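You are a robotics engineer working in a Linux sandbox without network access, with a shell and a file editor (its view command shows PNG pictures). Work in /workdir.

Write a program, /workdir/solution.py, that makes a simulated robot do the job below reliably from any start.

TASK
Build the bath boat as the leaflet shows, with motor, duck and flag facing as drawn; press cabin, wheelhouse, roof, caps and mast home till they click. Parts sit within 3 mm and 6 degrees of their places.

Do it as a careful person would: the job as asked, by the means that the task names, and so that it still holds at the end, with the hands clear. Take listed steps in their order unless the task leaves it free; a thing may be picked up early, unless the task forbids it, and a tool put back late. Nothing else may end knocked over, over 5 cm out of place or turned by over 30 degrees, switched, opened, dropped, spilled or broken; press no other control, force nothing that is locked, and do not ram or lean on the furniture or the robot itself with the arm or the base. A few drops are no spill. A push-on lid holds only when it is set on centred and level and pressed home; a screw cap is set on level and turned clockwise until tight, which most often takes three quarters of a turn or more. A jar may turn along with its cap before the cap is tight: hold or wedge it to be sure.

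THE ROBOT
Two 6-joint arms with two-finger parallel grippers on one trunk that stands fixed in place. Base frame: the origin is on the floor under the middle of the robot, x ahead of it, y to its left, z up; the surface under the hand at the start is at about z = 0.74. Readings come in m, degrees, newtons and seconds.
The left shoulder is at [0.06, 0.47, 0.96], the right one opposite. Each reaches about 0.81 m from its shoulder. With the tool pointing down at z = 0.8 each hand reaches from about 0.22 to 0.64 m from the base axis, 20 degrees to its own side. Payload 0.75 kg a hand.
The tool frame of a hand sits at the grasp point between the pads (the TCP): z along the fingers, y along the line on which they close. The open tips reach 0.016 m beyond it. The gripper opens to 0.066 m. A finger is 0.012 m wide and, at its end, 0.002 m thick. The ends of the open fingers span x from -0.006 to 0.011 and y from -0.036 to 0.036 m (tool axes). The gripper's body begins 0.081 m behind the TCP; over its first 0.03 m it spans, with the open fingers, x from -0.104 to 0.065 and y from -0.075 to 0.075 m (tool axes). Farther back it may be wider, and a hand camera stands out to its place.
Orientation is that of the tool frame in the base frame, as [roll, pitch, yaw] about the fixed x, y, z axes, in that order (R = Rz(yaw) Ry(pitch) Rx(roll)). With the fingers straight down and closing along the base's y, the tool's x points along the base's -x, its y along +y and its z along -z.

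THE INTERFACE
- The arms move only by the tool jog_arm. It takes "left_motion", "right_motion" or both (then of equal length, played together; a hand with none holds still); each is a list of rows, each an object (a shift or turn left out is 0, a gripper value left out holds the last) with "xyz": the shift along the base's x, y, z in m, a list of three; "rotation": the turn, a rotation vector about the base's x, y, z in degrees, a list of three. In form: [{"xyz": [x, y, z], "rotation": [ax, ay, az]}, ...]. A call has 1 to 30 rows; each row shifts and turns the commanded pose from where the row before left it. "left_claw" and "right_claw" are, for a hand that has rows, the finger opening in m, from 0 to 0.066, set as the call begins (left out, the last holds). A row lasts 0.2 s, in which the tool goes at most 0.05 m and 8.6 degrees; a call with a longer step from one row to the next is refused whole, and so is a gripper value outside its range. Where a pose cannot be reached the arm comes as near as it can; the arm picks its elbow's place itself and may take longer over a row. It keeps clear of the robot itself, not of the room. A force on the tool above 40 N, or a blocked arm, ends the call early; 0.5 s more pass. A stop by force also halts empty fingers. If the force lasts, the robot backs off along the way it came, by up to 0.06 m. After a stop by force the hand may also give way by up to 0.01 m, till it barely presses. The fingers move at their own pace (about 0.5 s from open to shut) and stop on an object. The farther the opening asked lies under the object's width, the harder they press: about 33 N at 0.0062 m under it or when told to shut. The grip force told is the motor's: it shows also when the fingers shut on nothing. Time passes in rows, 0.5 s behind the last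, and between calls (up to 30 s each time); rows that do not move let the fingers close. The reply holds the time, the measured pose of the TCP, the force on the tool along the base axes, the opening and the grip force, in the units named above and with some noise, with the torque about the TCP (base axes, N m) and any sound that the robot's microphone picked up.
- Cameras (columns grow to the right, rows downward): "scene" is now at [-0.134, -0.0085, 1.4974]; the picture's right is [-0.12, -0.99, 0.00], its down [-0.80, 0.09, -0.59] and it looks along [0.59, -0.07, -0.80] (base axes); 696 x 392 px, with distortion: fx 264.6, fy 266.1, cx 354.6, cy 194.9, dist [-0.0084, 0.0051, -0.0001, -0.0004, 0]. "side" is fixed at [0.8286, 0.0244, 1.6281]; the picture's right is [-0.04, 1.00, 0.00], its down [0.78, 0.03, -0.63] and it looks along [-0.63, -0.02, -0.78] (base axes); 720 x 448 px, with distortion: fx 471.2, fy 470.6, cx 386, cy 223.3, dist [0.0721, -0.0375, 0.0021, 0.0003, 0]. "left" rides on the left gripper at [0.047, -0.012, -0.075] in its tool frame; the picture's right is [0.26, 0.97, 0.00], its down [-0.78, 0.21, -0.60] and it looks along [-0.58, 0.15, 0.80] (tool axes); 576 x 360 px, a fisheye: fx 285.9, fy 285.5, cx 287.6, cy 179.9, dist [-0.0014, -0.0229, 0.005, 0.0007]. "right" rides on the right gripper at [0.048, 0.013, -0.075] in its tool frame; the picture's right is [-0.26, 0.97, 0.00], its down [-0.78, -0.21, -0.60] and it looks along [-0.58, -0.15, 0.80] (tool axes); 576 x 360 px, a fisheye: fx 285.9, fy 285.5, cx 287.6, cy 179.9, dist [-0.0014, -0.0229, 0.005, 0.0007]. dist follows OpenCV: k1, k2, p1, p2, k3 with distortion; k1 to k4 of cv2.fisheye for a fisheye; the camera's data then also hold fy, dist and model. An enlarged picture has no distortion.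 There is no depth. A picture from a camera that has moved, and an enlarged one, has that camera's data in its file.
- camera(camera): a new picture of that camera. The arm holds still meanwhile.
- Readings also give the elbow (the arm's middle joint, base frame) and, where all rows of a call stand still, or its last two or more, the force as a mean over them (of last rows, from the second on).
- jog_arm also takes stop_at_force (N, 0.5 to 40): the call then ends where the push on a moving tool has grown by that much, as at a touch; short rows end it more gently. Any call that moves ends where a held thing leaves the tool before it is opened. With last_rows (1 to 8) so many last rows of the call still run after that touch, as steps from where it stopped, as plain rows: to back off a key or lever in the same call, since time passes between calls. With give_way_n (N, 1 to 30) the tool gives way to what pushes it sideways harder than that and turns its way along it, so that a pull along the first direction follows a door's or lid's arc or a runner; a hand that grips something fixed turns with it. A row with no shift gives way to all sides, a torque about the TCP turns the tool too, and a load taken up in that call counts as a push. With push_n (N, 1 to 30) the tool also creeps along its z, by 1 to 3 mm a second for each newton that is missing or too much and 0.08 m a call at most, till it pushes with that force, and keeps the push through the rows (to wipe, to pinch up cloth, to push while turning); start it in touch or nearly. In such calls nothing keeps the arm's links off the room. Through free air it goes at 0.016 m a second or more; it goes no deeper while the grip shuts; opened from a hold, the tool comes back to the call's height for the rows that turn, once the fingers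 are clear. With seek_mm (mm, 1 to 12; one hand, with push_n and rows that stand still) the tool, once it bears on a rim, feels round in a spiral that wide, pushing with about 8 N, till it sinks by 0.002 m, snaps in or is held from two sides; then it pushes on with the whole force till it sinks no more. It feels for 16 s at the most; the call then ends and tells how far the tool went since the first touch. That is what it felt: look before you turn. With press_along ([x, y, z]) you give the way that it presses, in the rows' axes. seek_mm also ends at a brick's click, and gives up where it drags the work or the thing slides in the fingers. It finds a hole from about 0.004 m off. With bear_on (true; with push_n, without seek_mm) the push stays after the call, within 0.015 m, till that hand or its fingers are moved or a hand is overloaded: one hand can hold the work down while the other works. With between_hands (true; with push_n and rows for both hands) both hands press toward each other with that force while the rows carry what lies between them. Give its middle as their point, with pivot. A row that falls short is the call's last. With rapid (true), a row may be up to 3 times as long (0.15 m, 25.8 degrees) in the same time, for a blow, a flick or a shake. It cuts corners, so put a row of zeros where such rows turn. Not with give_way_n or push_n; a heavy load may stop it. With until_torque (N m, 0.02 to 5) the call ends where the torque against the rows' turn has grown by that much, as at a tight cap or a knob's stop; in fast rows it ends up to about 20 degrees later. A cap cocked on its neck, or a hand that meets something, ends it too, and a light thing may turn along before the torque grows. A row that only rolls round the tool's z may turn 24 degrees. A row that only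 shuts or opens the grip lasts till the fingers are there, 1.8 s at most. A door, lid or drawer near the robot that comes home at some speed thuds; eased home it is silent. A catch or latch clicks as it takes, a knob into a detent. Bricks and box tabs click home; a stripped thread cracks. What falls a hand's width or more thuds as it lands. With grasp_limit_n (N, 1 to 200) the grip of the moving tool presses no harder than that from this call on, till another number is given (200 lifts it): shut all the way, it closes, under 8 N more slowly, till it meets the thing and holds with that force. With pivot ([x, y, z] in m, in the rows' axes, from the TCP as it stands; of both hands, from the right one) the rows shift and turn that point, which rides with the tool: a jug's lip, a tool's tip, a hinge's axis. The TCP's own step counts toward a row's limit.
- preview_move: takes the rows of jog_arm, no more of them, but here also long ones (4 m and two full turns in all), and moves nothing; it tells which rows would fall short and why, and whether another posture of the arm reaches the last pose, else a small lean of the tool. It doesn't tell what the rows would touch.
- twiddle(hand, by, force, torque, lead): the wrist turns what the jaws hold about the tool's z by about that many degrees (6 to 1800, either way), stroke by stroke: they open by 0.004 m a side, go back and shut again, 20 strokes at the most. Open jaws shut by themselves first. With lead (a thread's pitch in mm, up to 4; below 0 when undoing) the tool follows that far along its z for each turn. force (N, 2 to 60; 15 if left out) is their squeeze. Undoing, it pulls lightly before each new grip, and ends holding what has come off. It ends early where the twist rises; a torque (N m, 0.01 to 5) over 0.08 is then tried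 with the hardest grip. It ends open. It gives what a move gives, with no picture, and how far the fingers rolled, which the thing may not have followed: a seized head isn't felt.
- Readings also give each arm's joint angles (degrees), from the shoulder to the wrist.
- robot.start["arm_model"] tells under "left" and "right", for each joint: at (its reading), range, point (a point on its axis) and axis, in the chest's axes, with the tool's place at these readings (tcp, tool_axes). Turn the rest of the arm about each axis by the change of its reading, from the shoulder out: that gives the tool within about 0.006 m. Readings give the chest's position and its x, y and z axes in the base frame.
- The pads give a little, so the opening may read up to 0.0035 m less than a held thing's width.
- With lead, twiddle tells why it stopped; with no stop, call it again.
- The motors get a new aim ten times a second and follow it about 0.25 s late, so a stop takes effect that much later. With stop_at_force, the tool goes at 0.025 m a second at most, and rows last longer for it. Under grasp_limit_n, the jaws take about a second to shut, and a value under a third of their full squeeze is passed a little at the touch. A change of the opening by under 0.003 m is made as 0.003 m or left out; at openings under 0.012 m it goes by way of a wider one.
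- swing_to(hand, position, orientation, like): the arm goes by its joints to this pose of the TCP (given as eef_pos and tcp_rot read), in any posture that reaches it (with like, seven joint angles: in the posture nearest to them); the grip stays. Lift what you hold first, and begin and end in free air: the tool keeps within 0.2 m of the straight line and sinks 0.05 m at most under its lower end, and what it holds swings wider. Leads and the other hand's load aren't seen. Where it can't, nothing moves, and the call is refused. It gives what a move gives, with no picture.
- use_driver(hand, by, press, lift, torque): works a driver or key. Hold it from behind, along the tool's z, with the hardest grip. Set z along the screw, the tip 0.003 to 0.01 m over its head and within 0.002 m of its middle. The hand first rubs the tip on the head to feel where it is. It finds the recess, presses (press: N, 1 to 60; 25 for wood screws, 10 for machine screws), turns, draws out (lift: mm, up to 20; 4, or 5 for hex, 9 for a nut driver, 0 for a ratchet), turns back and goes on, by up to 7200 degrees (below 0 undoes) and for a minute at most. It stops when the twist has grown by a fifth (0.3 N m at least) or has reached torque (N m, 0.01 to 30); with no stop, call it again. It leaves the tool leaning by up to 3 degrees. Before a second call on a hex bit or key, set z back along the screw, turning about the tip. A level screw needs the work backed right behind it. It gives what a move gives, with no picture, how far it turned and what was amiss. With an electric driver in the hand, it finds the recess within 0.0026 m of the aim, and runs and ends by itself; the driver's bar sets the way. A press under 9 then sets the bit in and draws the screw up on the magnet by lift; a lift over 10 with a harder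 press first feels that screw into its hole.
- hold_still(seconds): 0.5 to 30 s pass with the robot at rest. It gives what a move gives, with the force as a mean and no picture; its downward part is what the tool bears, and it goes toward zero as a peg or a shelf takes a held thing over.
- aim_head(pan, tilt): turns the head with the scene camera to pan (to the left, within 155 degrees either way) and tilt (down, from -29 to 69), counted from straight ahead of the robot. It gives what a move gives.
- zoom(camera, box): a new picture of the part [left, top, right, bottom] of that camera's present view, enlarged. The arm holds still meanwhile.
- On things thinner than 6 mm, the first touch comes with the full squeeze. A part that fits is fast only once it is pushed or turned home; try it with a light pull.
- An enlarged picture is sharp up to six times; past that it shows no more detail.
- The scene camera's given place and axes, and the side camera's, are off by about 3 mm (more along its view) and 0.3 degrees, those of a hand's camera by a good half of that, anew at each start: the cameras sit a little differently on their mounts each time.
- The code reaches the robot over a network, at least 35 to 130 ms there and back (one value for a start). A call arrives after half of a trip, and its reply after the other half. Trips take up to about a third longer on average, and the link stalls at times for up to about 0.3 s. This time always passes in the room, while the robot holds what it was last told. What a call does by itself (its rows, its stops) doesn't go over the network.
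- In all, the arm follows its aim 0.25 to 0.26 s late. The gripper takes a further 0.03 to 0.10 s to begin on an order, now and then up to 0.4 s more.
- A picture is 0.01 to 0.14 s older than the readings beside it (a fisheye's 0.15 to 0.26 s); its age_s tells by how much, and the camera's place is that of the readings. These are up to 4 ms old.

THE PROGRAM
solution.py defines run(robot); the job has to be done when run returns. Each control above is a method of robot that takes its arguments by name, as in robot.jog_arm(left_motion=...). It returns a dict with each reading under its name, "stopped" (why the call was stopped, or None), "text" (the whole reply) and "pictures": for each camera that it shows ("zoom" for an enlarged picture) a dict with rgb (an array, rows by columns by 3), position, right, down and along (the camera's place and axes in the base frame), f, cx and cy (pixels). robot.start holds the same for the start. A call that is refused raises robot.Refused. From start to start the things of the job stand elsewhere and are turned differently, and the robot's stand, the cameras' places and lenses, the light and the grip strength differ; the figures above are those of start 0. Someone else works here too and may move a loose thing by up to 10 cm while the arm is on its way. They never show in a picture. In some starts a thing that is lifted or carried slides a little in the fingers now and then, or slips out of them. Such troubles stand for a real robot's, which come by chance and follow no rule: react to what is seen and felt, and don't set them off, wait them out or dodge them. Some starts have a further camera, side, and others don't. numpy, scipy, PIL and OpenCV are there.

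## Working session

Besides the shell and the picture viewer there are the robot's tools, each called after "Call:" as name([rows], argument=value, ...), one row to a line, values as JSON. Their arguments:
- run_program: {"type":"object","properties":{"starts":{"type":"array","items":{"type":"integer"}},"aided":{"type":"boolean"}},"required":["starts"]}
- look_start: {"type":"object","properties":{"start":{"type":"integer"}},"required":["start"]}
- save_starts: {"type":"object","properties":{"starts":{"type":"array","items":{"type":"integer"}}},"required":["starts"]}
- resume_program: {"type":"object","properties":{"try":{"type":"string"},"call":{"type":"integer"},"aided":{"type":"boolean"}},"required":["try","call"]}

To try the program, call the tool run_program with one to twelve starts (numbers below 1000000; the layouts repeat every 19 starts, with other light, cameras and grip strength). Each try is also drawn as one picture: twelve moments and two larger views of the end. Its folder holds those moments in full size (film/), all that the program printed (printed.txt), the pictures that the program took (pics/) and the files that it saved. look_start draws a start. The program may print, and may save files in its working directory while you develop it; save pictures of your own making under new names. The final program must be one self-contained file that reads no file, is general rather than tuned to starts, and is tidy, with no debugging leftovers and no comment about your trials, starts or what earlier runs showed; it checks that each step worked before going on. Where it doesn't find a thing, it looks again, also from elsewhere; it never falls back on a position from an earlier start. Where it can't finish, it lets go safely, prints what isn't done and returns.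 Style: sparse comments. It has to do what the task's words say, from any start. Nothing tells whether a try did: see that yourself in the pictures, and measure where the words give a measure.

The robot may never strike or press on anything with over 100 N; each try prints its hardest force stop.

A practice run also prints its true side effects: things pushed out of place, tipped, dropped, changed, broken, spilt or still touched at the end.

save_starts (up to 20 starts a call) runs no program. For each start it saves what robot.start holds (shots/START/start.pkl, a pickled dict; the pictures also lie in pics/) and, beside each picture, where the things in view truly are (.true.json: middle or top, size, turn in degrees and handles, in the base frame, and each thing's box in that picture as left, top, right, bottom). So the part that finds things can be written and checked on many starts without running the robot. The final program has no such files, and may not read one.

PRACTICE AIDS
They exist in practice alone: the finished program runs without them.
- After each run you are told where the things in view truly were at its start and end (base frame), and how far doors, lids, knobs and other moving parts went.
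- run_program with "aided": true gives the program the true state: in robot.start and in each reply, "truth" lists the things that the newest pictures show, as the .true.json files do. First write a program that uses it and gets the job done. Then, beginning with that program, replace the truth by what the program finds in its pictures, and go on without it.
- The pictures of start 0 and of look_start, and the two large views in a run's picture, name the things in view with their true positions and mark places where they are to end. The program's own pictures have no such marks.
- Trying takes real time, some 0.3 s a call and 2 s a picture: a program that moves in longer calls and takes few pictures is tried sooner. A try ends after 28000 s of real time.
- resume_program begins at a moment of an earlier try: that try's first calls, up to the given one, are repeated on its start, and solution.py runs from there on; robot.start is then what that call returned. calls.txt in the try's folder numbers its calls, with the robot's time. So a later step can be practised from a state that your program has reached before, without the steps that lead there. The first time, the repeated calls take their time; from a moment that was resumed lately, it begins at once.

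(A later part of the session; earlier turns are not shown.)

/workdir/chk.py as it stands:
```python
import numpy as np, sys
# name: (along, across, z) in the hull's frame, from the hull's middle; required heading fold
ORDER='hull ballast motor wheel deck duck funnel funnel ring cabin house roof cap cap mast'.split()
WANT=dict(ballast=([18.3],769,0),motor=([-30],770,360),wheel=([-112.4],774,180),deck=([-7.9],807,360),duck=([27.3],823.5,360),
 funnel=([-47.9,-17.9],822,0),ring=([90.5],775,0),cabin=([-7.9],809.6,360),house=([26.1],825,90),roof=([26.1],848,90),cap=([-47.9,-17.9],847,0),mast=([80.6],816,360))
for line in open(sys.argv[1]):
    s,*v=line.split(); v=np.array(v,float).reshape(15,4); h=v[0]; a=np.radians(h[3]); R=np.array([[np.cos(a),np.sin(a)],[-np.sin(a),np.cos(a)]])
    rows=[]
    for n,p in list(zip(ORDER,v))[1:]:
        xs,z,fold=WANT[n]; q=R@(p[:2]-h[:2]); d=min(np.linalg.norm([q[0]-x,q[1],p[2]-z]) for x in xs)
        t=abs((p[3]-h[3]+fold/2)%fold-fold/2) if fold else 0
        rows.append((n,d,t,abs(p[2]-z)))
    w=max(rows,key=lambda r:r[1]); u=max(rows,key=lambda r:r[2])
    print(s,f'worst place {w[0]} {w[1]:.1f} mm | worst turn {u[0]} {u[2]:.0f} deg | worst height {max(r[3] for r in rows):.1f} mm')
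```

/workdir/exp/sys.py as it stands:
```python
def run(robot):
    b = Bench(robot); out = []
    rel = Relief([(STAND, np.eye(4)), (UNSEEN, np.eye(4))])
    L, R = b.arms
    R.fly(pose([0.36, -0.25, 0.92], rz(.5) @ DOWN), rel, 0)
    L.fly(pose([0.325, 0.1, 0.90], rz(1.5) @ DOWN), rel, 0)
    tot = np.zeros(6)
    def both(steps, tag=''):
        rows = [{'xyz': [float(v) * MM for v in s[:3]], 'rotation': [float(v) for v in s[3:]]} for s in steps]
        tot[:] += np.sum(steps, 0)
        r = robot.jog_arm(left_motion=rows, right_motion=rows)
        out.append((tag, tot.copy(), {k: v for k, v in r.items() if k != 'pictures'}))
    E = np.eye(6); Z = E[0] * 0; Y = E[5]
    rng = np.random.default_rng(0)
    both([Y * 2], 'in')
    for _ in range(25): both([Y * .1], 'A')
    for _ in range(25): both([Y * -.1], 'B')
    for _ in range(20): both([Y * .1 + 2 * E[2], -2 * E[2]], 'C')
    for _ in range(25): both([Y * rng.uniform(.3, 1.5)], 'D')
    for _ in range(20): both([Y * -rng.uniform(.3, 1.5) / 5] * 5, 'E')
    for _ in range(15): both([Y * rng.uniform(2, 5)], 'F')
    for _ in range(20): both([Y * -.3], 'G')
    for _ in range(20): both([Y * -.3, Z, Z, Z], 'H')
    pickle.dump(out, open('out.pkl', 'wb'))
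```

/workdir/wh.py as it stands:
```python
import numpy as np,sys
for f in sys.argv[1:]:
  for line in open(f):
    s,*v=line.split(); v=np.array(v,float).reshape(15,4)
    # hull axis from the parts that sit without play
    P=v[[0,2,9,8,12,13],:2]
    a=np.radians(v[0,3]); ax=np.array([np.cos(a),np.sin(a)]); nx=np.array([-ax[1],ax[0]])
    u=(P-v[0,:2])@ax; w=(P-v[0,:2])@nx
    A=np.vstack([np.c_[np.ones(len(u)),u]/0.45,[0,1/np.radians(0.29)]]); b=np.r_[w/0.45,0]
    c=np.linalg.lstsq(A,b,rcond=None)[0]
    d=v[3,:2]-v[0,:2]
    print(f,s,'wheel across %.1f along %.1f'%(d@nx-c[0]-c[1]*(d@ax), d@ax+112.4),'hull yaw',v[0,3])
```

View /workdir/runs/050_start134/film.png

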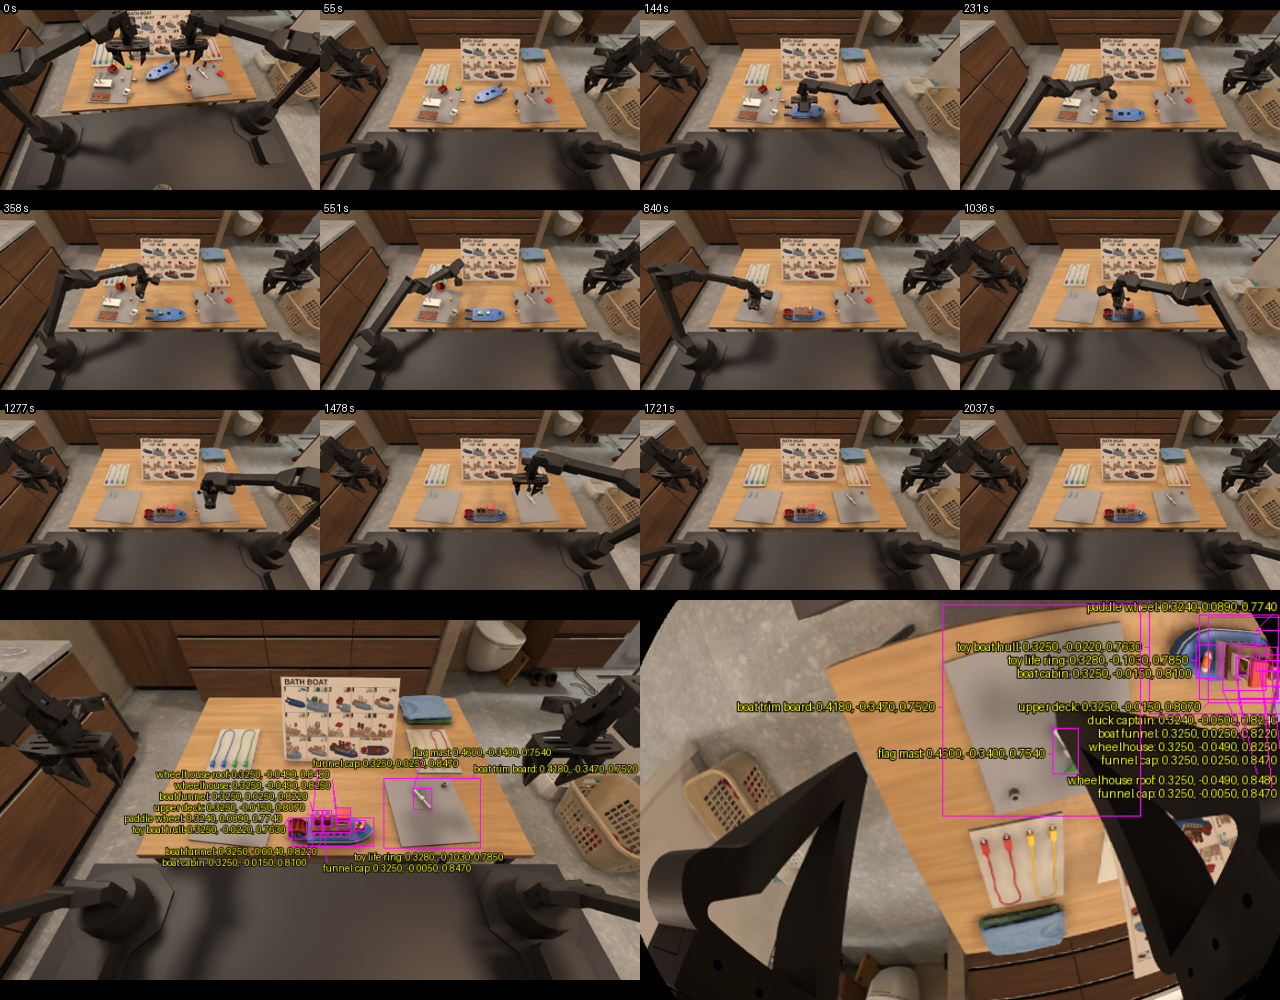

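```bash
cd /workdir; cat > e050.txt <<'E'
126 289 -3 763 -73 295 -20 769 -93 281 25 770 -73 257 104 774 -73 287 4 807 -72 298 -29 824 -71 275 42 822 -122 284 13 822 -66 315 -90 775 3 287 4 810 -73 297 -28 825 -73 297 -28 848 -162 275 42 847 -159 284 14 847 -126 312 -81 816 -73
127 285 -27 763 -91 284 -46 769 1 286 2 770 -91 286 84 774 -91 284 -19 807 -91 284 -54 824 -91 286 21 822 -38 285 -9 822 115 283 -117 775 135 285 -20 810 -91 284 -53 825 89 284 -53 848 179 285 20 847 -98 285 -10 847 -164 283 -108 816 -91
129 334 11 763 -30 351 2 769 74 309 26 770 -30 239 68 774 150 328 14 807 -31 358 -4 824 -34 319 20 822 21 293 35 822 156 413 -34 775 165 328 15 810 -30 357 -3 825 -30 357 -3 848 60 319 20 847 -49 293 35 847 67 404 -29 816 -30
130 312 -27 763 1 330 -27 769 -145 283 -28 770 1 201 -30 774 -179 305 -27 807 3 340 -25 824 3 295 -28 822 68 265 -28 822 -109 403 -24 775 123 305 -27 810 1 339 -25 825 92 339 -25 848 93 295 -28 847 -47 265 -28 847 -177 393 -25 816 1
131 339 -23 763 -90 339 -42 769 -41 340 6 770 -90 339 89 774 -90 340 -15 807 -89 340 -51 824 -90 339 25 822 -77 339 -6 822 137 339 -113 775 106 339 -15 810 -90 340 -49 825 -180 340 -49 848 90 339 -5 847 -130 339 25 847 -23 339 -103 816 -90
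132 284 -25 763 -86 285 -44 769 -180 282 5 770 -86 277 87 774 -86 283 -17 807 -86 285 -52 824 -86 281 22 822 4 282 -8 822 57 290 -116 775 178 283 -18 810 -86 285 -51 825 93 285 -51 848 2 280 22 847 -175 282 -8 847 -14 290 -106 816 -86
133 282 -14 763 -92 282 -33 769 154 283 15 770 -92 285 98 774 88 283 -6 807 -92 282 -42 824 -89 283 33 822 -12 283 3 822 -47 279 -104 775 -91 282 -7 810 -92 282 -40 825 88 282 -40 848 -92 283 33 847 -26 282 3 847 168 279 -95 816 -91
135 282 -48 763 -90 282 -66 769 -147 283 -18 770 -90 283 64 774 91 282 -40 807 -90 283 -75 824 -90 283 -30 822 -170 282 0 822 172 283 -138 775 -74 282 -40 810 -90 283 -74 825 90 283 -74 848 -90 282 -30 847 -58 282 0 847 61 283 -129 816 -90
136 290 -19 763 -88 291 -37 769 143 290 11 770 -88 289 93 774 92 290 -11 807 -88 291 -46 824 -88 290 -2 822 71 289 29 822 -162 293 -109 775 17 290 -12 810 -88 291 -45 825 92 291 -45 848 1 289 28 847 -119 290 -2 847 -69 293 -100 816 -88
137 286 -32 763 -88 286 -50 769 -85 286 -2 770 -88 283 79 774 91 285 -25 807 -89 286 -60 824 -88 286 -14 822 109 285 16 822 -34 289 -123 775 -87 286 -24 810 -88 286 -59 825 -180 286 -59 848 91 285 16 847 107 286 -14 847 10 289 -113 816 -89
138 328 -13 763 -88 329 -32 769 157 327 16 770 -88 325 99 774 -88 328 -5 807 -87 330 -41 824 -86 327 35 822 -85 328 5 822 -118 331 -104 775 -42 328 -5 810 -88 330 -39 825 -178 330 -39 848 -88 327 35 847 43 328 5 847 163 331 -94 816 -88
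E
python3 chk.py e050.txt; python3 wh.py e050.txt; ls runs/050_start134/pics | wc -l; awk '$4=="zoom"||$4=="aim_head"||$4=="camera"{print $1,$2,$4}' runs/050_start134/calls.txt | awk '$1>700 && $1<960' | tr '\n' ';'; ls runs/050_start134/pics | sed -n '300,312p'; cat mont.py
```

```text
126 worst place funnel 1.1 mm | worst turn duck 2 deg | worst height 0.5 mm
127 worst place wheel 1.7 mm | worst turn ballast 0 deg | worst height 0.5 mm
129 worst place wheel 2.5 mm | worst turn duck 4 deg | worst height 0.5 mm
130 worst place house 1.8 mm | worst turn deck 2 deg | worst height 0.5 mm
131 worst place motor 1.4 mm | worst turn deck 1 deg | worst height 0.5 mm
132 worst place funnel 1.1 mm | worst turn roof 2 deg | worst height 0.5 mm
133 worst place duck 1.3 mm | worst turn duck 3 deg | worst height 0.5 mm
135 worst place duck 1.2 mm | worst turn wheel 1 deg | worst height 0.5 mm
136 worst place wheel 2.9 mm | worst turn roof 1 deg | worst height 0.5 mm
137 worst place wheel 1.6 mm | worst turn house 2 deg | worst height 0.5 mm
138 worst place duck 1.4 mm | worst turn duck 2 deg | worst height 0.5 mm
e050.txt 126 wheel across 0.3 along 0.7 hull yaw -73.0
e050.txt 127 wheel across -0.8 along 1.4 hull yaw -91.0
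e050.txt 129 wheel across 1.6 along 1.6 hull yaw -30.0
e050.txt 130 wheel across -0.2 along 1.4 hull yaw 1.0
e050.txt 131 wheel across -0.3 along 0.4 hull yaw -90.0
e050.txt 132 wheel across 1.3 along 0.2 hull yaw -86.0
e050.txt 133 wheel across -0.4 along 0.4 hull yaw -92.0
e050.txt 135 wheel across 1.0 along 0.4 hull yaw -90.0
e050.txt 136 wheel across 2.0 along 0.4 hull yaw -88.0
e050.txt 137 wheel across -0.0 along 1.4 hull yaw -88.0
e050.txt 138 wheel across 0.3 along 0.4 hull yaw -88.0
762
706 1184.6 zoom;710 1199.9 zoom;714 1205.2 zoom;718 1210.2 zoom;729 1229.8 zoom;732 1233.3 zoom;735 1237.0 zoom;745 1251.2 zoom;753 1263.2 zoom;756 1278.8 zoom;760 1283.7 zoom;772 1306.6 zoom;779 1320.5 aim_head;780 1320.6 camera;781 1320.6 zoom;782 1320.7 zoom;783 1320.7 zoom;784 1320.8 zoom;785 1320.8 zoom;786 1320.9 zoom;787 1320.9 zoom;788 1321.0 zoom;789 1321.0 zoom;790 1321.1 zoom;791 1321.1 zoom;792 1321.2 zoom;793 1321.2 zoom;794 1321.3 zoom;795 1321.3 zoom;799 1329.4 zoom;803 1336.0 zoom;807 1342.9 zoom;811 1350.2 zoom;814 1355.0 zoom;820 1368.4 zoom;824 1375.0 zoom;828 1381.7 zoom;832 1389.0 zoom;835 1393.7 zoom;838 1401.4 aim_head;839 1401.4 camera;840 1401.5 zoom;841 1401.5 zoom;842 1401.5 zoom;843 1401.6 zoom;844 1401.7 zoom;845 1401.7 zoom;846 1401.8 zoom;847 1401.8 zoom;848 1401.8 zoom;849 1401.9 zoom;850 1402.0 zoom;851 1402.0 zoom;852 1402.0 zoom;853 1402.1 zoom;854 1402.1 zoom;858 1410.3 zoom;862 1416.7 zoom;866 1423.6 zoom;870 1430.5 zoom;874 1436.5 zoom;880 1448.8 zoom;884 1455.4 zoom;888 1461.9 zoom;892 1469.3 zoom;895 1474.0 zoom;898 1481.6 aim_head;899 1481.6 camera;900 1481.7 zoom;901 1481.7 zoom;902 1481.8 zoom;903 1481.8 zoom;904 1481.9 zoom;905 1481.9 zoom;906 1482.2 zoom;907 1482.2 zoom;908 1482.3 zoom;909 1482.3 zoom;910 1482.4 zoom;911 1482.4 zoom;912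 1482.5 zoom;913 1482.5 zoom;914 1482.6 zoom;918 1490.9 zoom;922 1497.5 zoom;926 1504.2 zoom;930 1511.2 zoom;933 1515.5 zoom;939 1527.9 zoom;943 1534.5 zoom;947 1541.0 zoom;951 1548.3 zoom;955 1554.6 zoom;958 1562.6 aim_head;959 1562.6 camera;1258_zoom.png
1259_zoom.json
1259_zoom.png
1260_zoom.json
1260_zoom.png
1261_zoom.json
1261_zoom.png
1262_zoom.json
1262_zoom.png
1263_zoom.json
1263_zoom.png
1264_zoom.json
1264_zoom.png
import sys
from PIL import Image
def mont(files,out,cols=2,scale=1.0):
    ims=[Image.open(f).convert('RGB') if isinstance(f,str) else Image.fromarray(f) for f in files]
    ims=[i.resize((int(i.width*scale),int(i.height*scale)),Image.LANCZOS) if scale!=1 else i for i in ims]
    w=max(i.width for i in ims);h=max(i.height for i in ims)
    rows=(len(ims)+cols-1)//cols
    M=Image.new('RGB',(w*cols,h*rows))
    for k,i in enumerate(ims): M.paste(i,((k%cols)*w,(k//cols)*h))
    M.save(out)
if __name__=='__main__':
    mont(sys.argv[4:],sys.argv[1],int(sys.argv[2]),float(sys.argv[3]))
```

```bash
cd /workdir; P=runs/050_start134/pics; python3 mont.py /tmp/m.png 4 1 $P/706_zoom.png $P/710_zoom.png $P/714_zoom.png $P/718_zoom.png $P/729_zoom.png $P/732_zoom.png $P/735_zoom.png $P/745_zoom.png $P/753_zoom.png $P/756_zoom.png $P/760_zoom.png $P/772_zoom.png; sed -n 745,779p runs/050_start134/calls.txt | tr '\n' ';'; grep -n "RING" src/*.py | cut -c1-220
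```

```text
745 1251.2 s zoom;746 1252.9 s jog_arm;747 1254.5 s jog_arm;748 1256.0 s jog_arm;749 1257.6 s jog_arm;750 1259.6 s jog_arm;751 1261.8 s jog_arm;752 1263.1 s jog_arm;753 1263.2 s zoom;754 1276.6 s jog_arm;755 1278.7 s jog_arm;756 1278.8 s zoom;757 1280.6 s jog_arm;758 1281.9 s jog_arm;759 1283.7 s jog_arm;760 1283.7 s zoom;761 1285.4 s jog_arm;762 1287.1 s jog_arm;763 1288.9 s jog_arm;764 1290.4 s jog_arm;765 1291.8 s jog_arm;766 1293.5 s jog_arm;767 1295.5 s jog_arm;768 1297.5 s jog_arm;769 1304.0 s jog_arm;770 1304.8 s jog_arm;771 1306.5 s jog_arm;772 1306.6 s zoom;773 1308.7 s jog_arm;774 1310.1 s jog_arm;775 1312.2 s jog_arm;776 1313.4 s jog_arm;777 1315.3 s jog_arm;778 1319.5 s jog_arm;779 1320.5 s aim_head;src/c_parts.py:256:RING = Kind("life ring", ring_shape(), ORANGE, all_round(5, 36.4) + all_round(6.3, 36.4, cost=1.0),
src/c_parts.py:286:         Seat(RING, HULL, (90.4, 0, 30), 16), Seat(MAST, HULL, (90.4, 0, 30), 16, True)]
src/o_eyes.py:5:SEARCH_ORDER = (HULL, DECK, WHEEL, CABIN, ROOF, MOTOR, CAP, CAP, RING, DUCK, MAST, WHEELHOUSE, FUNNEL, FUNNEL, BALLAST)Traceback (most recent call last):
  File "/workdir/mont.py", line 12, in <module>
    mont(sys.argv[4:],sys.argv[1],int(sys.argv[2]),float(sys.argv[3]))
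    ~~~~^^^^^^^^^^^^^^^^^^^^^^^^^^^^^^^^^^^^^^^^^^^^^^^^^^^^^^^^^^^^^^
  File "/workdir/mont.py", line 4, in mont
    ims=[Image.open(f).convert('RGB') if isinstance(f,str) else Image.fromarray(f) for f in files]
         ~~~~~~~~~~^^^
    fp = builtins.open(filename, "rb")
FileNotFoundError: [Errno 2] No such file or directory: 'runs/050_start134/pics/706_zoom.png'
```

View /tmp/m.png

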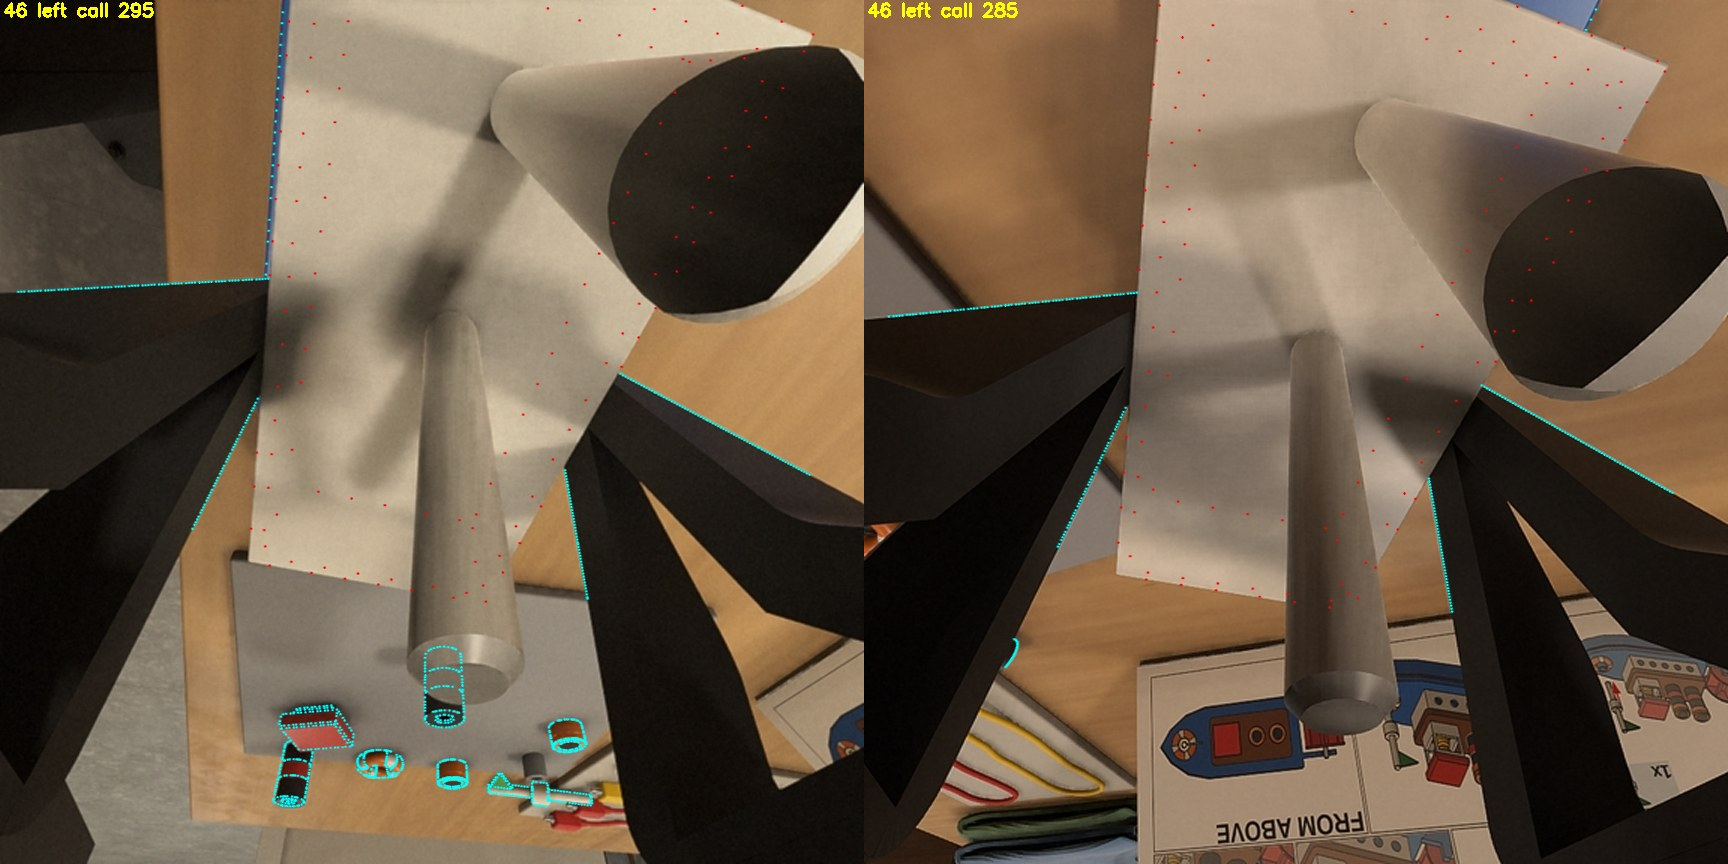

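```bash
cd /workdir; rm /tmp/m.png; ls runs/050_start134/pics | grep png | sed 's/_.*//' | sort -n | tr '\n' ' ' | cut -c1-2200; ls runs/050_start134 runs/050_start134/film; df -h /workdir | tail -1
```

```text
000 000 000 000 006 007 008 009 010 011 012 013 014 015 016 017 018 019 020 021 026 032 037 041 049 054 059 064 068 072 077 093 096 105 112 116 133 136 145 149 154 159 164 176 179 187 192 196 208 211 214 231 235 239 253 256 264 268 273 286 289 296 300 305 317 321 324 334 345 350 355 359 371 375 378 390 393 398 411 414 417 425 435 439 444 455 458 461 478 482 486 498 501 504 510 517 522 526 537 541 548 552 556 570 573 576 583 592 598 602 612 615 618 624 629 635 638 642 652 655 658 675 679 683 694 697 701 711 718 722 726 737 740 743 752 761 765 769 773 785 788 791 801 809 813 817 829 837 838 839 840 841 842 843 844 845 846 847 848 849 850 851 852 856 860 864 868 871 877 881 885 889 893 897 898 899 900 901 902 903 904 905 906 907 908 909 910 911 912 916 920 924 928 932 938 942 946 950 953 958 959 960 961 962 963 964 965 966 967 968 969 970 971 972 973 977 981 985 989 992 998 1002 1006 1010 1014 1019 1020 1021 1022 1023 1024 1025 1026 1027 1028 1029 1030 1031 1032 1033 1034 1038 1042 1046 1050 1053 1059 1063 1067 1071 1074 1078 1079 1080 1081 1082 1083 1084 1085 1086 1087 1088 1089 1090 1091 1092 1093 1097 1101 1105 1108 1112 1118 1122 1125 1129 1132 1136 1137 1138 1139 1140 1141 1142 1143 1144 1145 1146 1147 1148 1149 1150 1151 1155 1159 1163 1167 1170 1176 1180 1183 1187 1191 1195 1196 1197 1198 1199 1200 1201 1202 1203 1204 1205 1206 1207 1208 1209 1210 1214 1218 1222 1225 1229 1235 1239 1242 1246 1249 1253 1254 1255 1256 1257 1258 1259 1260 1261 1262 1263 1264 1265 1266 1267 1268 1272 1276 1280 1284 1288 1294 1298 1301 1305 1308 1312 1313 1314 1315 1316 1317 1318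 1319 1320 1321 1322 1323 1324 1325 1326 1327 1331 1335 1339 1343 1347 1353 1357 1360 1364 1367 
runs/050_start134:
calls.txt
film
film.png
pics
printed.txt
solution.py

runs/050_start134/film:
00_0s.png
01_55s.png
02_144s.png
03_231s.png
04_358s.png
05_551s.png
06_840s.png
07_1036s.png
08_1277s.png
09_1478s.png
10_1721s.png
11_2037s.png
/dev/vda        252G   22G   60G  28% /
```

```bash
cd /workdir; P=runs/050_start134/pics; python3 mont.py /tmp/m.png 4 1 $(for n in 761 765 769 773 785 788 791 801 809 813 817 829; do echo $P/${n}_zoom.png; done); python3 -c "
from PIL import Image; print(Image.open('/tmp/m.png').size)"
```

```text
(2304, 1728)
```

View /tmp/m.png

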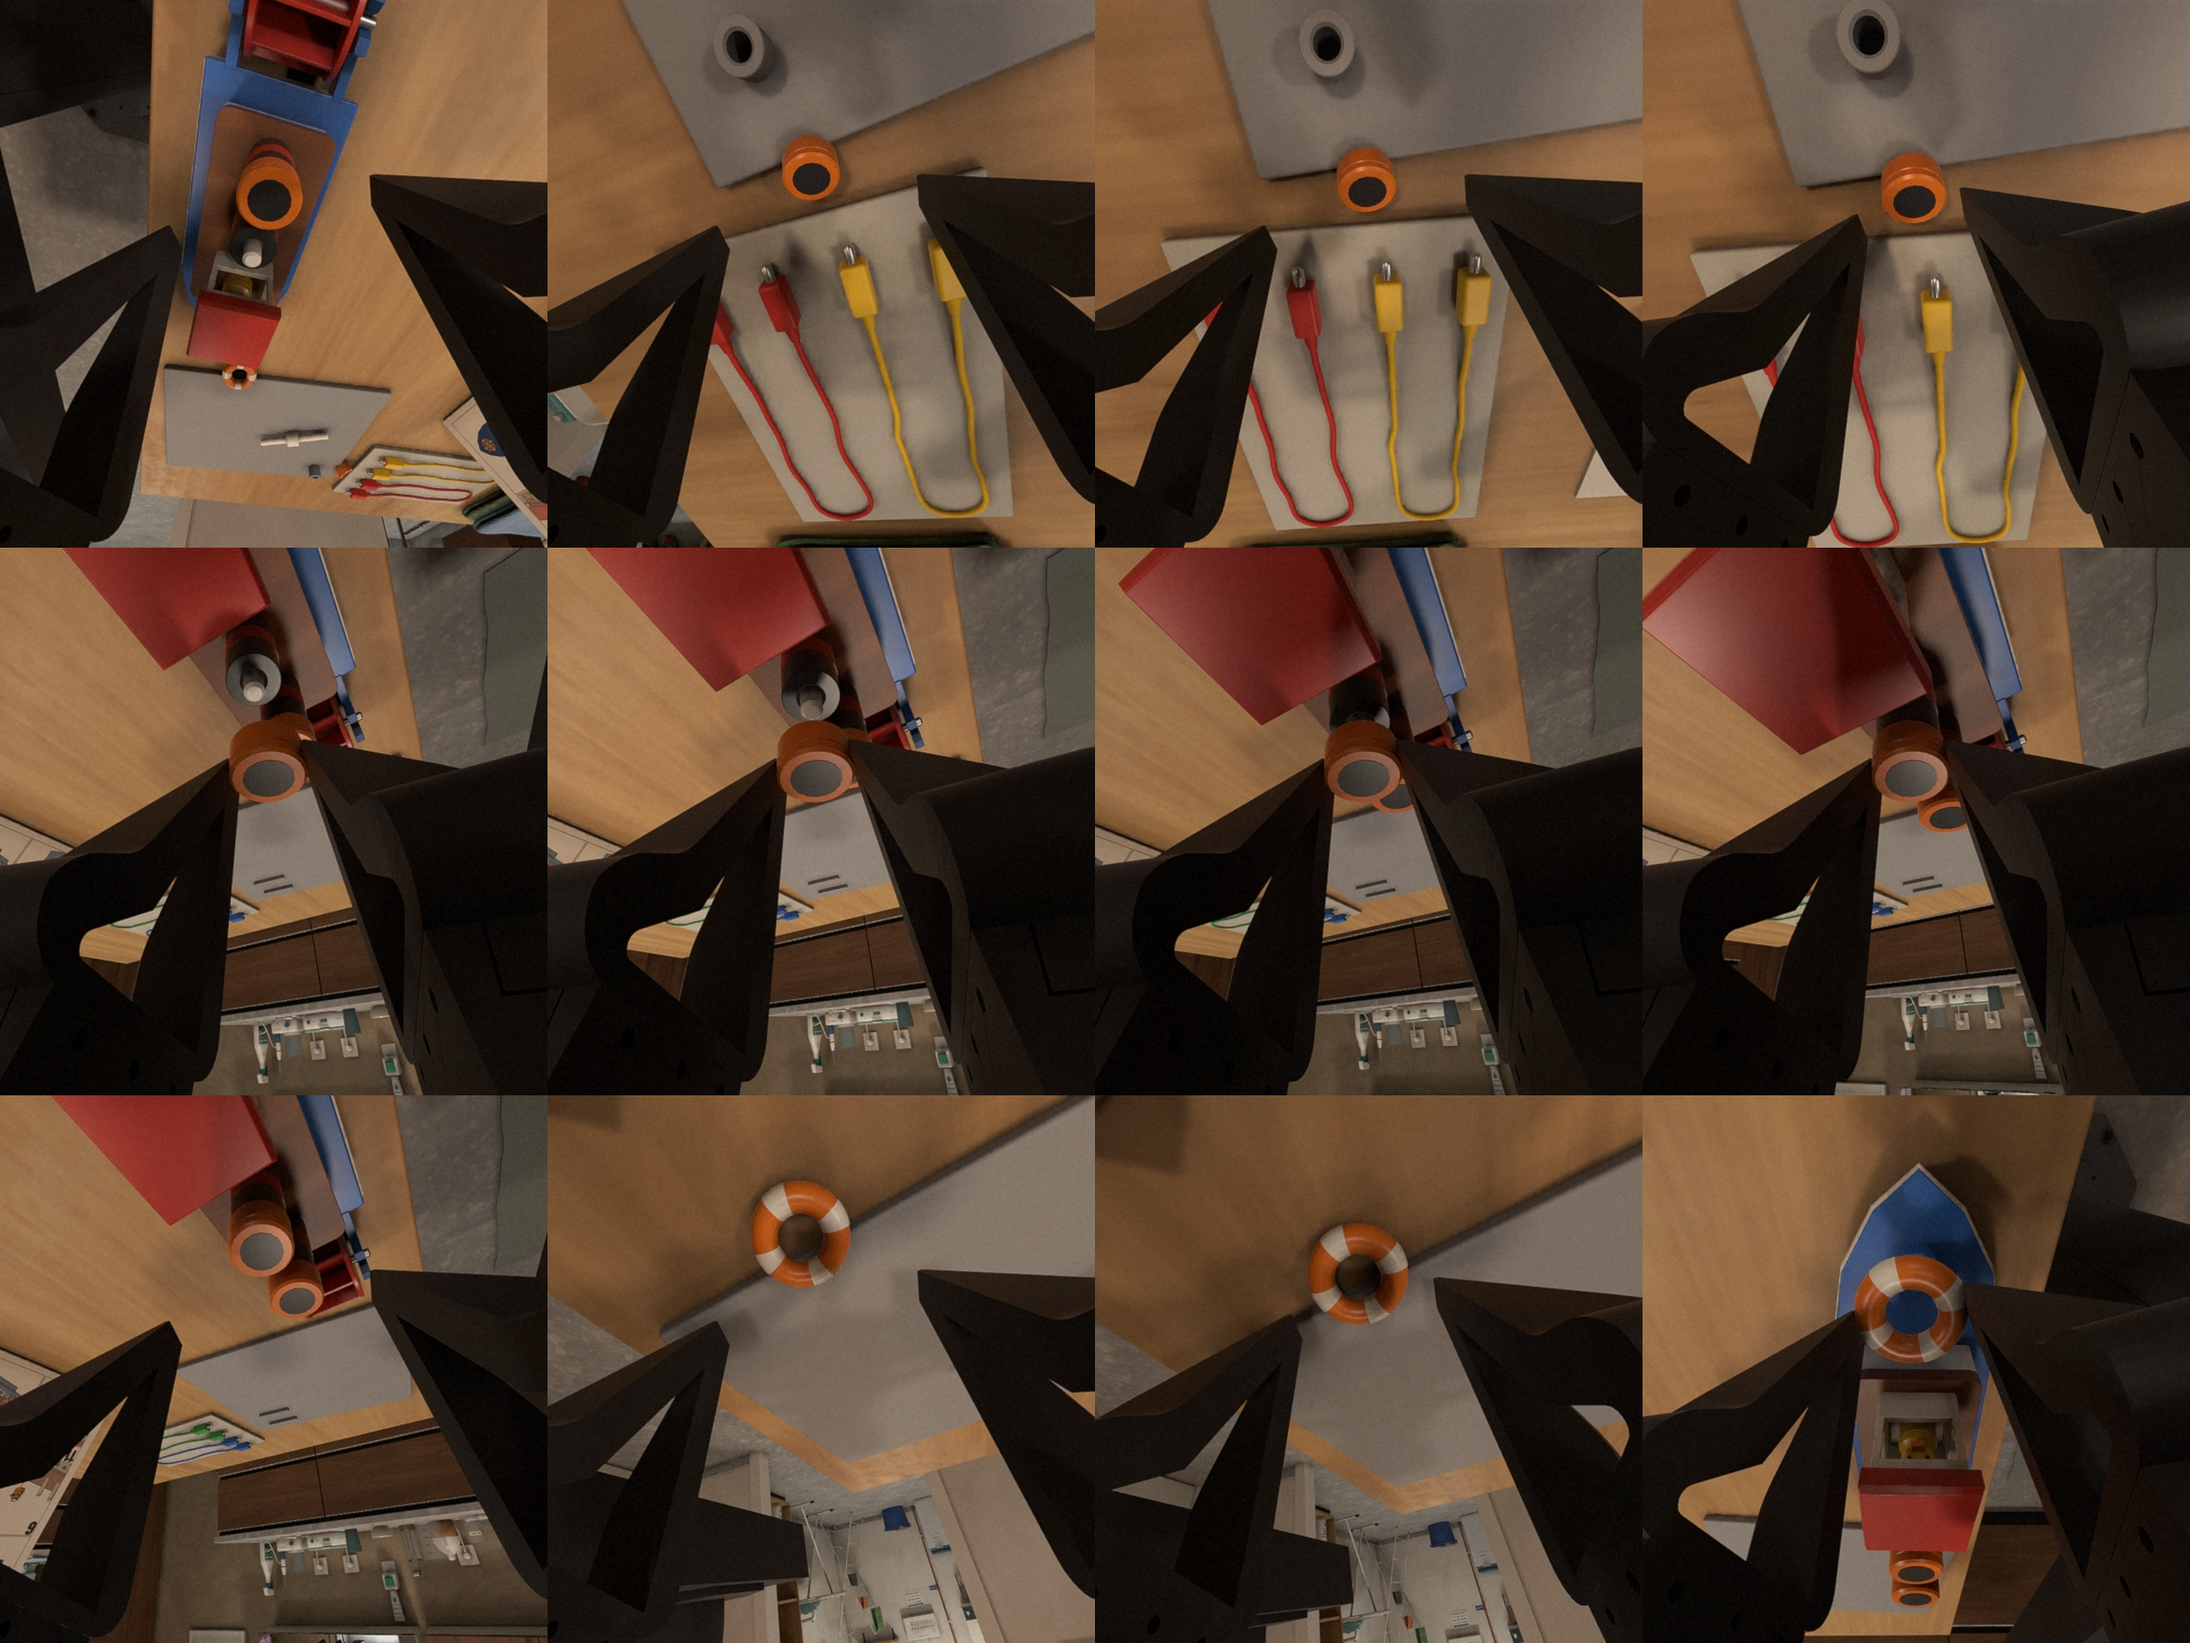

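```bash
cd /workdir; cat src/f_find.py; sed -n 225,286p src/c_parts.py
```

```text
# ---------------------------------------------------------------- finding things

TABLE = 0.74
BOARD_TOP = TABLE + 0.008
FLAT = [kind.shape for kind in (*BOARDS, TRAY)]


def doubts(shift, rise, tilt, turn):
    return np.diag(np.square([shift * MM, shift * MM, rise * MM, tilt * DEG, tilt * DEG, turn * DEG]))


def region(x0, x1, y0, y1):
    return lambda P: (P[..., 0] > x0) & (P[..., 0] < x1) & (P[..., 1] > y0) & (P[..., 1] < y1)


def ground(P, bodies, grown=0.0):
    """The height of the table, or of a board on it, under these points."""
    z = np.full(P.shape[:-1], TABLE)
    for shape, T in bodies:
        if shape in FLAT:
            z[np.all(np.abs(apply(inv(T), P)[..., :2]) < shape.high[:2] + grown, -1)] = BOARD_TOP
    return z


def grounded(view, shape, T, others):
    """The pose slid along its line of sight until it touches what is under it."""
    sight = middle(shape, T) - view.T[:3, 3]
    for _ in range(2):
        P = apply(T, shape.convex)
        T = shifted(T, sight * (ground(P, others, -0.003) - P[:, 2]).max() / min(sight[2], -0.2 * norm(sight)))
    return T


def likely_places(view, kind, others, allowed, count):
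    """Spots on the table where there is much of the kind's paint and edges that nothing known explains."""
    pixel = view.project(view.on_plane(view.size / 2, TABLE))[1] / view.f
    size = np.cbrt(np.prod(kind.shape.high - kind.shape.low) * max(1.0, kind.shape.radius / 0.05))
    small = view.reduced(np.clip(size / pixel / 14, 1, 8))
    grid = np.dstack(np.meshgrid(*(np.arange(n) for n in small.size)))
    places = small.on_plane(grid, TABLE + 0.015)
    covered, lined = np.zeros((2, *grid.shape[:2]), np.uint8)
    for shape, T in others:
        uv = small.project(apply(T, shape.points))[0].clip(-5000, 5000).round().astype(np.int32)
        cv2.polylines(lined, list(uv[shape.quads]), True, 1, 6)
        for quad in uv[shape.quads] if shape not in FLAT[:2] else ():
            cv2.fillConvexPoly(covered, quad, 1)
    free = allowed(places) & (cv2.dilate(covered, np.ones((3, 3))) == 0)
    width = size / pixel * small.f / view.f
    paint = np.maximum(colour_odds()[kind.paint][small.bins()], 0) * free
    interest = cv2.GaussianBlur(paint, (0, 0), width * 0.35)
    if kind.shape.radius < 0.1:
        interest *= cv2.GaussianBlur(np.abs(small.grain()) ** 4 * (free & (lined == 0)), (0, 0), width * 0.35)
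    peaks = np.flatnonzero((interest == cv2.dilate(interest, np.ones((int(width * 0.7) | 1,) * 2))) & (interest > 0.01))
    return places.reshape(-1, 3)[peaks[np.argsort(-interest.ravel()[peaks])[:count]]]


def lying_poses(kind, place, others):
    shape = kind.shape
    round_it = level(circle(0.025, n=16), 0)
    slope = ground(place + round_it, others) @ np.cross(round_it, EZ)
    leans = [rot(unit(slope) * a * DEG) for a in (0, 15, 30)[:3 if norm(slope) > 1e-6 and shape.radius < 0.03 else 1]]
    for down in kind.rests:
        upright = abs(down[2]) > 0.99
        yaws = np.arange(0, 359 / (kind.folds if upright else 1), 6 if shape.radius > 0.1 else 15)
        for yaw, lean in itertools.product(yaws if kind.grips else range(-12, 13, 3), leans if upright else leans[:1]):
            R = lean @ rz(yaw * DEG) @ align(down, -EZ)
            height = -((shape.convex - shape.middle) @ R[2]).min()
            yield pose([*place[:2], TABLE + 0.004 + height] - R @ shape.middle, R)


def best_of(view, fit, rivals, doubt, margin=0.0):
    """The fit, or that of a rival pose if the picture clearly prefers it; reaching through the table counts against a pose."""
    shape = fit.start[0][0]

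    def merit(f):
        through = max(0.0, TABLE - 0.004 - apply(f.T, shape.convex)[:, 2].min())
        return f.edges + 0.6 * f.paint + margin * (f is fit) - 40 * through

    return max([fit] + [Fit(view, [(shape, T)], doubt, fit.others, 6) for T in rivals], key=merit)


def fit_near(view, kind, place, others):
    """The best fit of a kind, lying in any way, round a place."""
    shape = kind.shape
    radius = shape.radius * view.f / view.project(place)[1]
    hiding = [(s, T) for s, T in others if s is STAND or s in FINGERS.values()
              or (s not in FLAT and norm(middle(s, T) - place) < s.radius + 1.5 * shape.radius + 0.02)]
    if shape in FLAT:
        hiding.append((BACKDROP, np.eye(4)))
    small = view.reduced(radius / (45 if shape.radius > 0.1 else 32 if shape.radius > 0.04 else 20))
    guesses = sorted((best_shift(small, [(shape, T)], hiding, 19) for T in lying_poses(kind, place, others)), key=lambda g: -g[0])
    doubt = doubts(20, 6, 0.6, 15) if shape.radius > 0.1 else doubts(20, 2, 15, 15)

    def fitted(T, reach, count):
        return Fit(view, [(shape, grounded(view, shape, T, others))], doubt, hiding, reach, count=count)

    fit = max((fitted(bodies[0][1], 3 * view.f / small.f + 3, 200) for _, bodies in guesses[:6]), key=lambda f: f.score)
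    if fit.edges > 0.25:
        fit = fitted(fit.T, 8, 300)
        fit = best_of(view, fit, [fit.T @ turn for turn in kind.twins], doubt)
    return fit


def fit_in_hand(view, body, tool, others):
    """The best fit of a part that has slid or swung between the pads."""
    shape, T = body
    small = view.reduced(shape.radius * view.f / view.project(middle(*body))[1] / 30)
    pinch = apply(tool, [PINCH, 0, 0.011]) / MM
    poses = [shifted(about(pinch, rot(tool[:3, 1] * a * DEG)) @ T, tool[:3, 2] * d * MM)
             for a in range(-40, 41, 8) for d in (-6, 0, 6)]
    guesses = sorted((best_shift(small, [(shape, P)], others, 12) for P in poses), key=lambda g: -g[0])
    return max((Fit(view, bodies, doubts(3, 3, 6, 6), others, 15) for _, bodies in guesses[:6]), key=lambda f: f.score)


def apart(shape, T, others):
    centre, thinnest = middle(shape, T), (shape.high - shape.low).min()
    return all(norm(middle(s, S) - centre) > 0.012
               and np.linalg.norm(apply(S, surface(s, 6)) - centre, axis=1).min() > min(0.35 * thinnest, 0.008)
               for s, S in others if s.radius < 0.14 and s not in FINGERS.values())


def mistakes(shape, T, wrong):
    return sum(norm(middle(shape, T) - spot) < 0.012 for spot in wrong)


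def find(view, kind, others, allowed, count=10, wrong=()):
    """Fits of a kind among the allowed places, best first. wrong: spots where it was taken to be before."""
    def rank(fit):
        return fit.score - 0.3 * mistakes(kind.shape, fit.T, wrong)

    fits = []
    for place in likely_places(view, kind, others, allowed, count):
        fit = fit_near(view, kind, place, others)
        if apart(kind.shape, fit.T, others):
            fits.append(fit)
            if fit.edges > 0.5 and rank(fit) > 0.7:
                break
    return sorted(fits, key=rank, reverse=True)


def beak_evidence(view, T, others):
    """For each turn of the duck about its axis: how well a beak there suits the picture."""
    small = view.reduced(view.f / view.project(middle(DUCK.shape, T))[1] / 2400)
    odds, evidence = colour_odds()[[ORANGE, YELLOW]][:, small.bins()], []
    for turn in DUCK_TURNS:
        drawing = Drawing(small, [(DUCK.shape, T @ turn)] + others, 1, 150)
        outline = drawing.outline(500)
        _, uv, _, across = outline.locate(small)
        x, y = uv.round().astype(int).T
        edges = (small.grain()[y, x] * (across[:, 0] - 1j * across[:, 1]) ** 2).real - 0.3
        spots, paints = drawing.inside(3000)
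        orange, yellow = odds[:, spots[:, 1], spots[:, 0]]
        evidence.append(edges @ (outline.colours == ORANGE).any(1) / max(len(uv), 100)
                        + (orange - np.maximum(yellow, 0)) @ (paints == ORANGE) / max(len(spots), 1000))
    return np.array(evidence)
TOWED_HULL = Kind("hull", hull_shape(), BLUE,
                  [Grip([90.4, 0, 41], rz(a * DEG) @ EY, 15.6) for a in range(0, 180, 15)]
                  + [Grip([x, y, 26], EY, 5.9, cost=0.5) for x in (-90, -104, -120) for y in (-29.15, 29.15)])
MOTOR = Kind("motor", motor_shape(), GREEN,
             both_ways(21.5, 32, 24) + both_ways(16, 32, 24, builds=False) + end_to_end(30, [(8, 0)]),
             [(0, 0), *SIDES, (180, 0)],
             twins=[about([0, 0, 15], ry(a * 90 * DEG) @ rz(b * math.pi)) for a in range(4) for b in (0, 1)][1:])
BALLAST = Kind("ballast", ballast_shape(), STEEL,
               all_round(21.5, 22) + all_round(8.5, 22) + all_round(15, 22, builds=False) + end_to_end(30.3),
               [(0, 0), (90, 0)], (24, 24), True)
WHEEL = Kind("paddle wheel", wheel_shape(), RED,
             [Grip(rz(a * DEG) @ [19.5, 0, 0], EZ, 44) for a in range(0, 360, 15)]
             + all_round(29, 6, builds=False) + all_round(-29, 6, builds=False),
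             [(90, 0), (90, 22), (26, 0), (26, 22)], (8, 24), True, spins(15, 30))
CABIN = Kind("cabin", cabin_shape(), WHITE,
             [Grip([0, 0, 14], EY, 56)] + [Grip([-25, 0, z], EX, 37.8, builds=False) for z in (40, 52)],
             [(0, 0), (90, 90), (90, 270)], twins=spins(180) + [about([0, 0, 13], turn(math.pi)) for turn in (rx, ry)])
DECK = Kind("deck", deck_shape(), BROWN, [Grip([x, 0, 5], EY, 58, cost=abs(x) / 20) for x in (0, -20, 20)]
            + [Grip([34, 0, 19.3], rz(a * DEG) @ EX, 6, builds=False) for a in (0, -25, 25)],
            twins=spins(180))
DUCK = Kind("duck", duck_shape(), YELLOW, all_round(6, 16.6) + all_round(9, 16.6, builds=False) + end_to_end(27.1),
            [(0, 0)] + [(97, a) for a in range(60, 301, 60)])
DUCK_TURNS = spins(*range(0, 360, 5))
WHEELHOUSE = Kind("wheelhouse", wheelhouse_shape(), WHITE,
                  both_ways(10, 34, 34) + end_to_end(42, [(15.6, 0), (0, 15.6), (-15.6, 0), (0, -15.6)]),
                  [(0, 0), (90, 0), (180, 0)], (4, 4), twins=[about([0, 0, 21], rx(math.pi))])
ROOF = Kind("roof", roof_shape(), RED, both_ways(10.5, 40, 40), [(0, 0), (90, 0), (180, 0)], (4, 4))
FUNNEL = Kind("funnel", funnel_shape(), BLACK, all_round(22, 22) + all_round(14, 22) + end_to_end(36),
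              [(0, 0), (90, 0)], (24, 24), True)
CAP = Kind("cap", cap_shape(), ORANGE, all_round(6, 24) + all_round(9, 24, cost=0.3) + end_to_end(12.9),
           [(0, 0), (90, 0), (180, 0)], (24, 24), twins=[about([0, 0, 6.45], rx(math.pi))])
RING = Kind("life ring", ring_shape(), ORANGE, all_round(5, 36.4) + all_round(6.3, 36.4, cost=1.0),
            [(0, 0)], (4, 24), True, spins(30, 60))
MAST = Kind("mast", mast_shape(), WHITE,
            all_round(45, 17) + [grip for z in (27, 61) for grip in all_round(z, 7.8, builds=False, cost=1.0)],
            [(90, a) for a in (80, 110, 250, 280)],
            twins=[about([0, 0, 45], rx(a * DEG) @ rz(b * DEG)) for a in (0, 180) for b in range(0, 360, 40)][1:])
BOARDS = [Kind("board", board_shape(rails), GREY) for rails in (True, False)]
TRAY = Kind("cable tray", tray_shape(), WHITE)
LEAFLET = Kind("leaflet", leaflet_shape(), WHITE)


class Seat:
    """Where a part belongs on its mate, and whether it clicks.

    Heights above that: entry, where it first touches; caught, where it is surely in; clear, where it has room.
    play: how far it can slide there across the boat."""

    def __init__(self, kind, mate, place, entry, clicks=False, R=None, clear=0, bite=2.8, play=0):
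        self.kind, self.mate, self.local, self.clicks = kind, mate, pose(np.multiply(place, MM), R), clicks
        self.entry, self.caught, self.clear, self.play = np.multiply([entry, entry - bite, max(entry, clear), play], MM)


WHEEL_SEAT = Seat(WHEEL, HULL, (-112.5, 0, 34.1), 14, R=rx(90 * DEG), clear=38, play=4.2)
DECK_SEAT = Seat(DECK, CABIN, (0, 0, 26), 53)
DUCK_SEAT = Seat(DUCK, DECK, (34, 0, 14), 8)
STEPS = [Seat(MOTOR, HULL, (-30.1, 0, 14), 16), Seat(BALLAST, HULL, (18.2, 0, 14), 16), WHEEL_SEAT,
         Seat(CABIN, HULL, (-8, 0, 30), 7.5, True, clear=16, bite=4.3), DECK_SEAT, DUCK_SEAT,
         Seat(WHEELHOUSE, DECK, (34, 0, 8), 6, True, clear=24), Seat(ROOF, WHEELHOUSE, (0, 0, 35.6), 6.4, True),
         Seat(FUNNEL, CABIN, (-40, 0, 34), 45), Seat(FUNNEL, CABIN, (-10, 0, 34), 45),
         Seat(CAP, CABIN, (-40, 0, 70), 9.2, True), Seat(CAP, CABIN, (-10, 0, 70), 9.2, True),
         Seat(RING, HULL, (90.4, 0, 30), 16), Seat(MAST, HULL, (90.4, 0, 30), 16, True)]
```

```bash
cd /workdir; P=runs/050_start134/pics; python3 mont.py /tmp/m.png 3 0.9 $(for n in 856 877 916 938; do echo $P/${n}_zoom.png; done) $P/843_zoom.png $P/844_zoom.png; grep -h -A14 "left the tool\|leaves the tool\|left the" runs/0[2-4]*/log.txt | grep "TROUBLE.*left\|LOSE\|search" | cut -c1-150 | head -40
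```

```text
[332] TROUBLE stopped in row 7 (left hand): the held thing left the tool; the commanded pose is now the measured one
[336] LOSE deck
[355]   search deck True [0.262, 0.266, 0.759] tilt 0
[178] TROUBLE stopped in row 6 (left hand): the held thing left the tool; the commanded pose is now the measured one
[182] LOSE ballast
[201]   search ballast True [0.415, 0.315, 0.759] tilt 90
[333] TROUBLE stopped in row 8 (left hand): the held thing left the tool; the commanded pose is now the measured one
[337] LOSE deck
[353]   search deck True [0.394, 0.263, 0.759] tilt 0
[73] TROUBLE stopped in row 6 (right hand): the held thing left the tool; the commanded pose is now the measured one
[77] LOSE hull
[96]   search hull True [0.341, -0.072, 0.763] tilt 0
[349] TROUBLE stopped in row 9 (left hand): the held thing left the tool; the commanded pose is now the measured one
[353] LOSE deck
[372]   search deck True [0.362, 0.305, 0.759] tilt 0
[72] TROUBLE stopped in row 4 (right hand): the held thing left the tool; the commanded pose is now the measured one
[75] LOSE hull
[94]   search hull True [0.433, -0.121, 0.763] tilt 0
[82] TROUBLE stopped in row 12 (left hand): the held thing left the tool; the commanded pose is now the measured one
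[85] LOSE hull
[104]   search hull True [0.428, 0.03, 0.763] tilt 0
[80] TROUBLE stopped in row 5 (left hand): the held thing left the tool; the commanded pose is now the measured one
[83] LOSE hull
[102]   search hull True [0.454, 0.017, 0.763] tilt 0
[75] TROUBLE stopped in row 6 (right hand): the held thing left the tool; the commanded pose is now the measured one
[78] LOSE hull
[97]   search hull True [0.44, -0.011, 0.763] tilt 0
[71] TROUBLE stopped in row 14 (right hand): the held thing left the tool; the commanded pose is now the measured one
[74] LOSE hull
[90]   search hull True [0.351, -0.027, 0.763] tilt 0
[79] TROUBLE stopped in row 6 (left hand): the held thing left the tool; the commanded pose is now the measured one
[82] LOSE hull
[101]   search hull True [0.447, 0.032, 0.763] tilt 0
[252] TROUBLE stopped in row 6 (left hand): the held thing left the tool; the commanded pose is now the measured one
[255] LOSE cabin
[271]   search cabin True [0.444, 0.357, 0.769] tilt 115
[304] TROUBLE stopped in row 6 (left hand): the held thing left the tool; the commanded pose is now the measured one
[307] LOSE deck
[326]   search deck True [0.277, 0.279, 0.759] tilt 0
```

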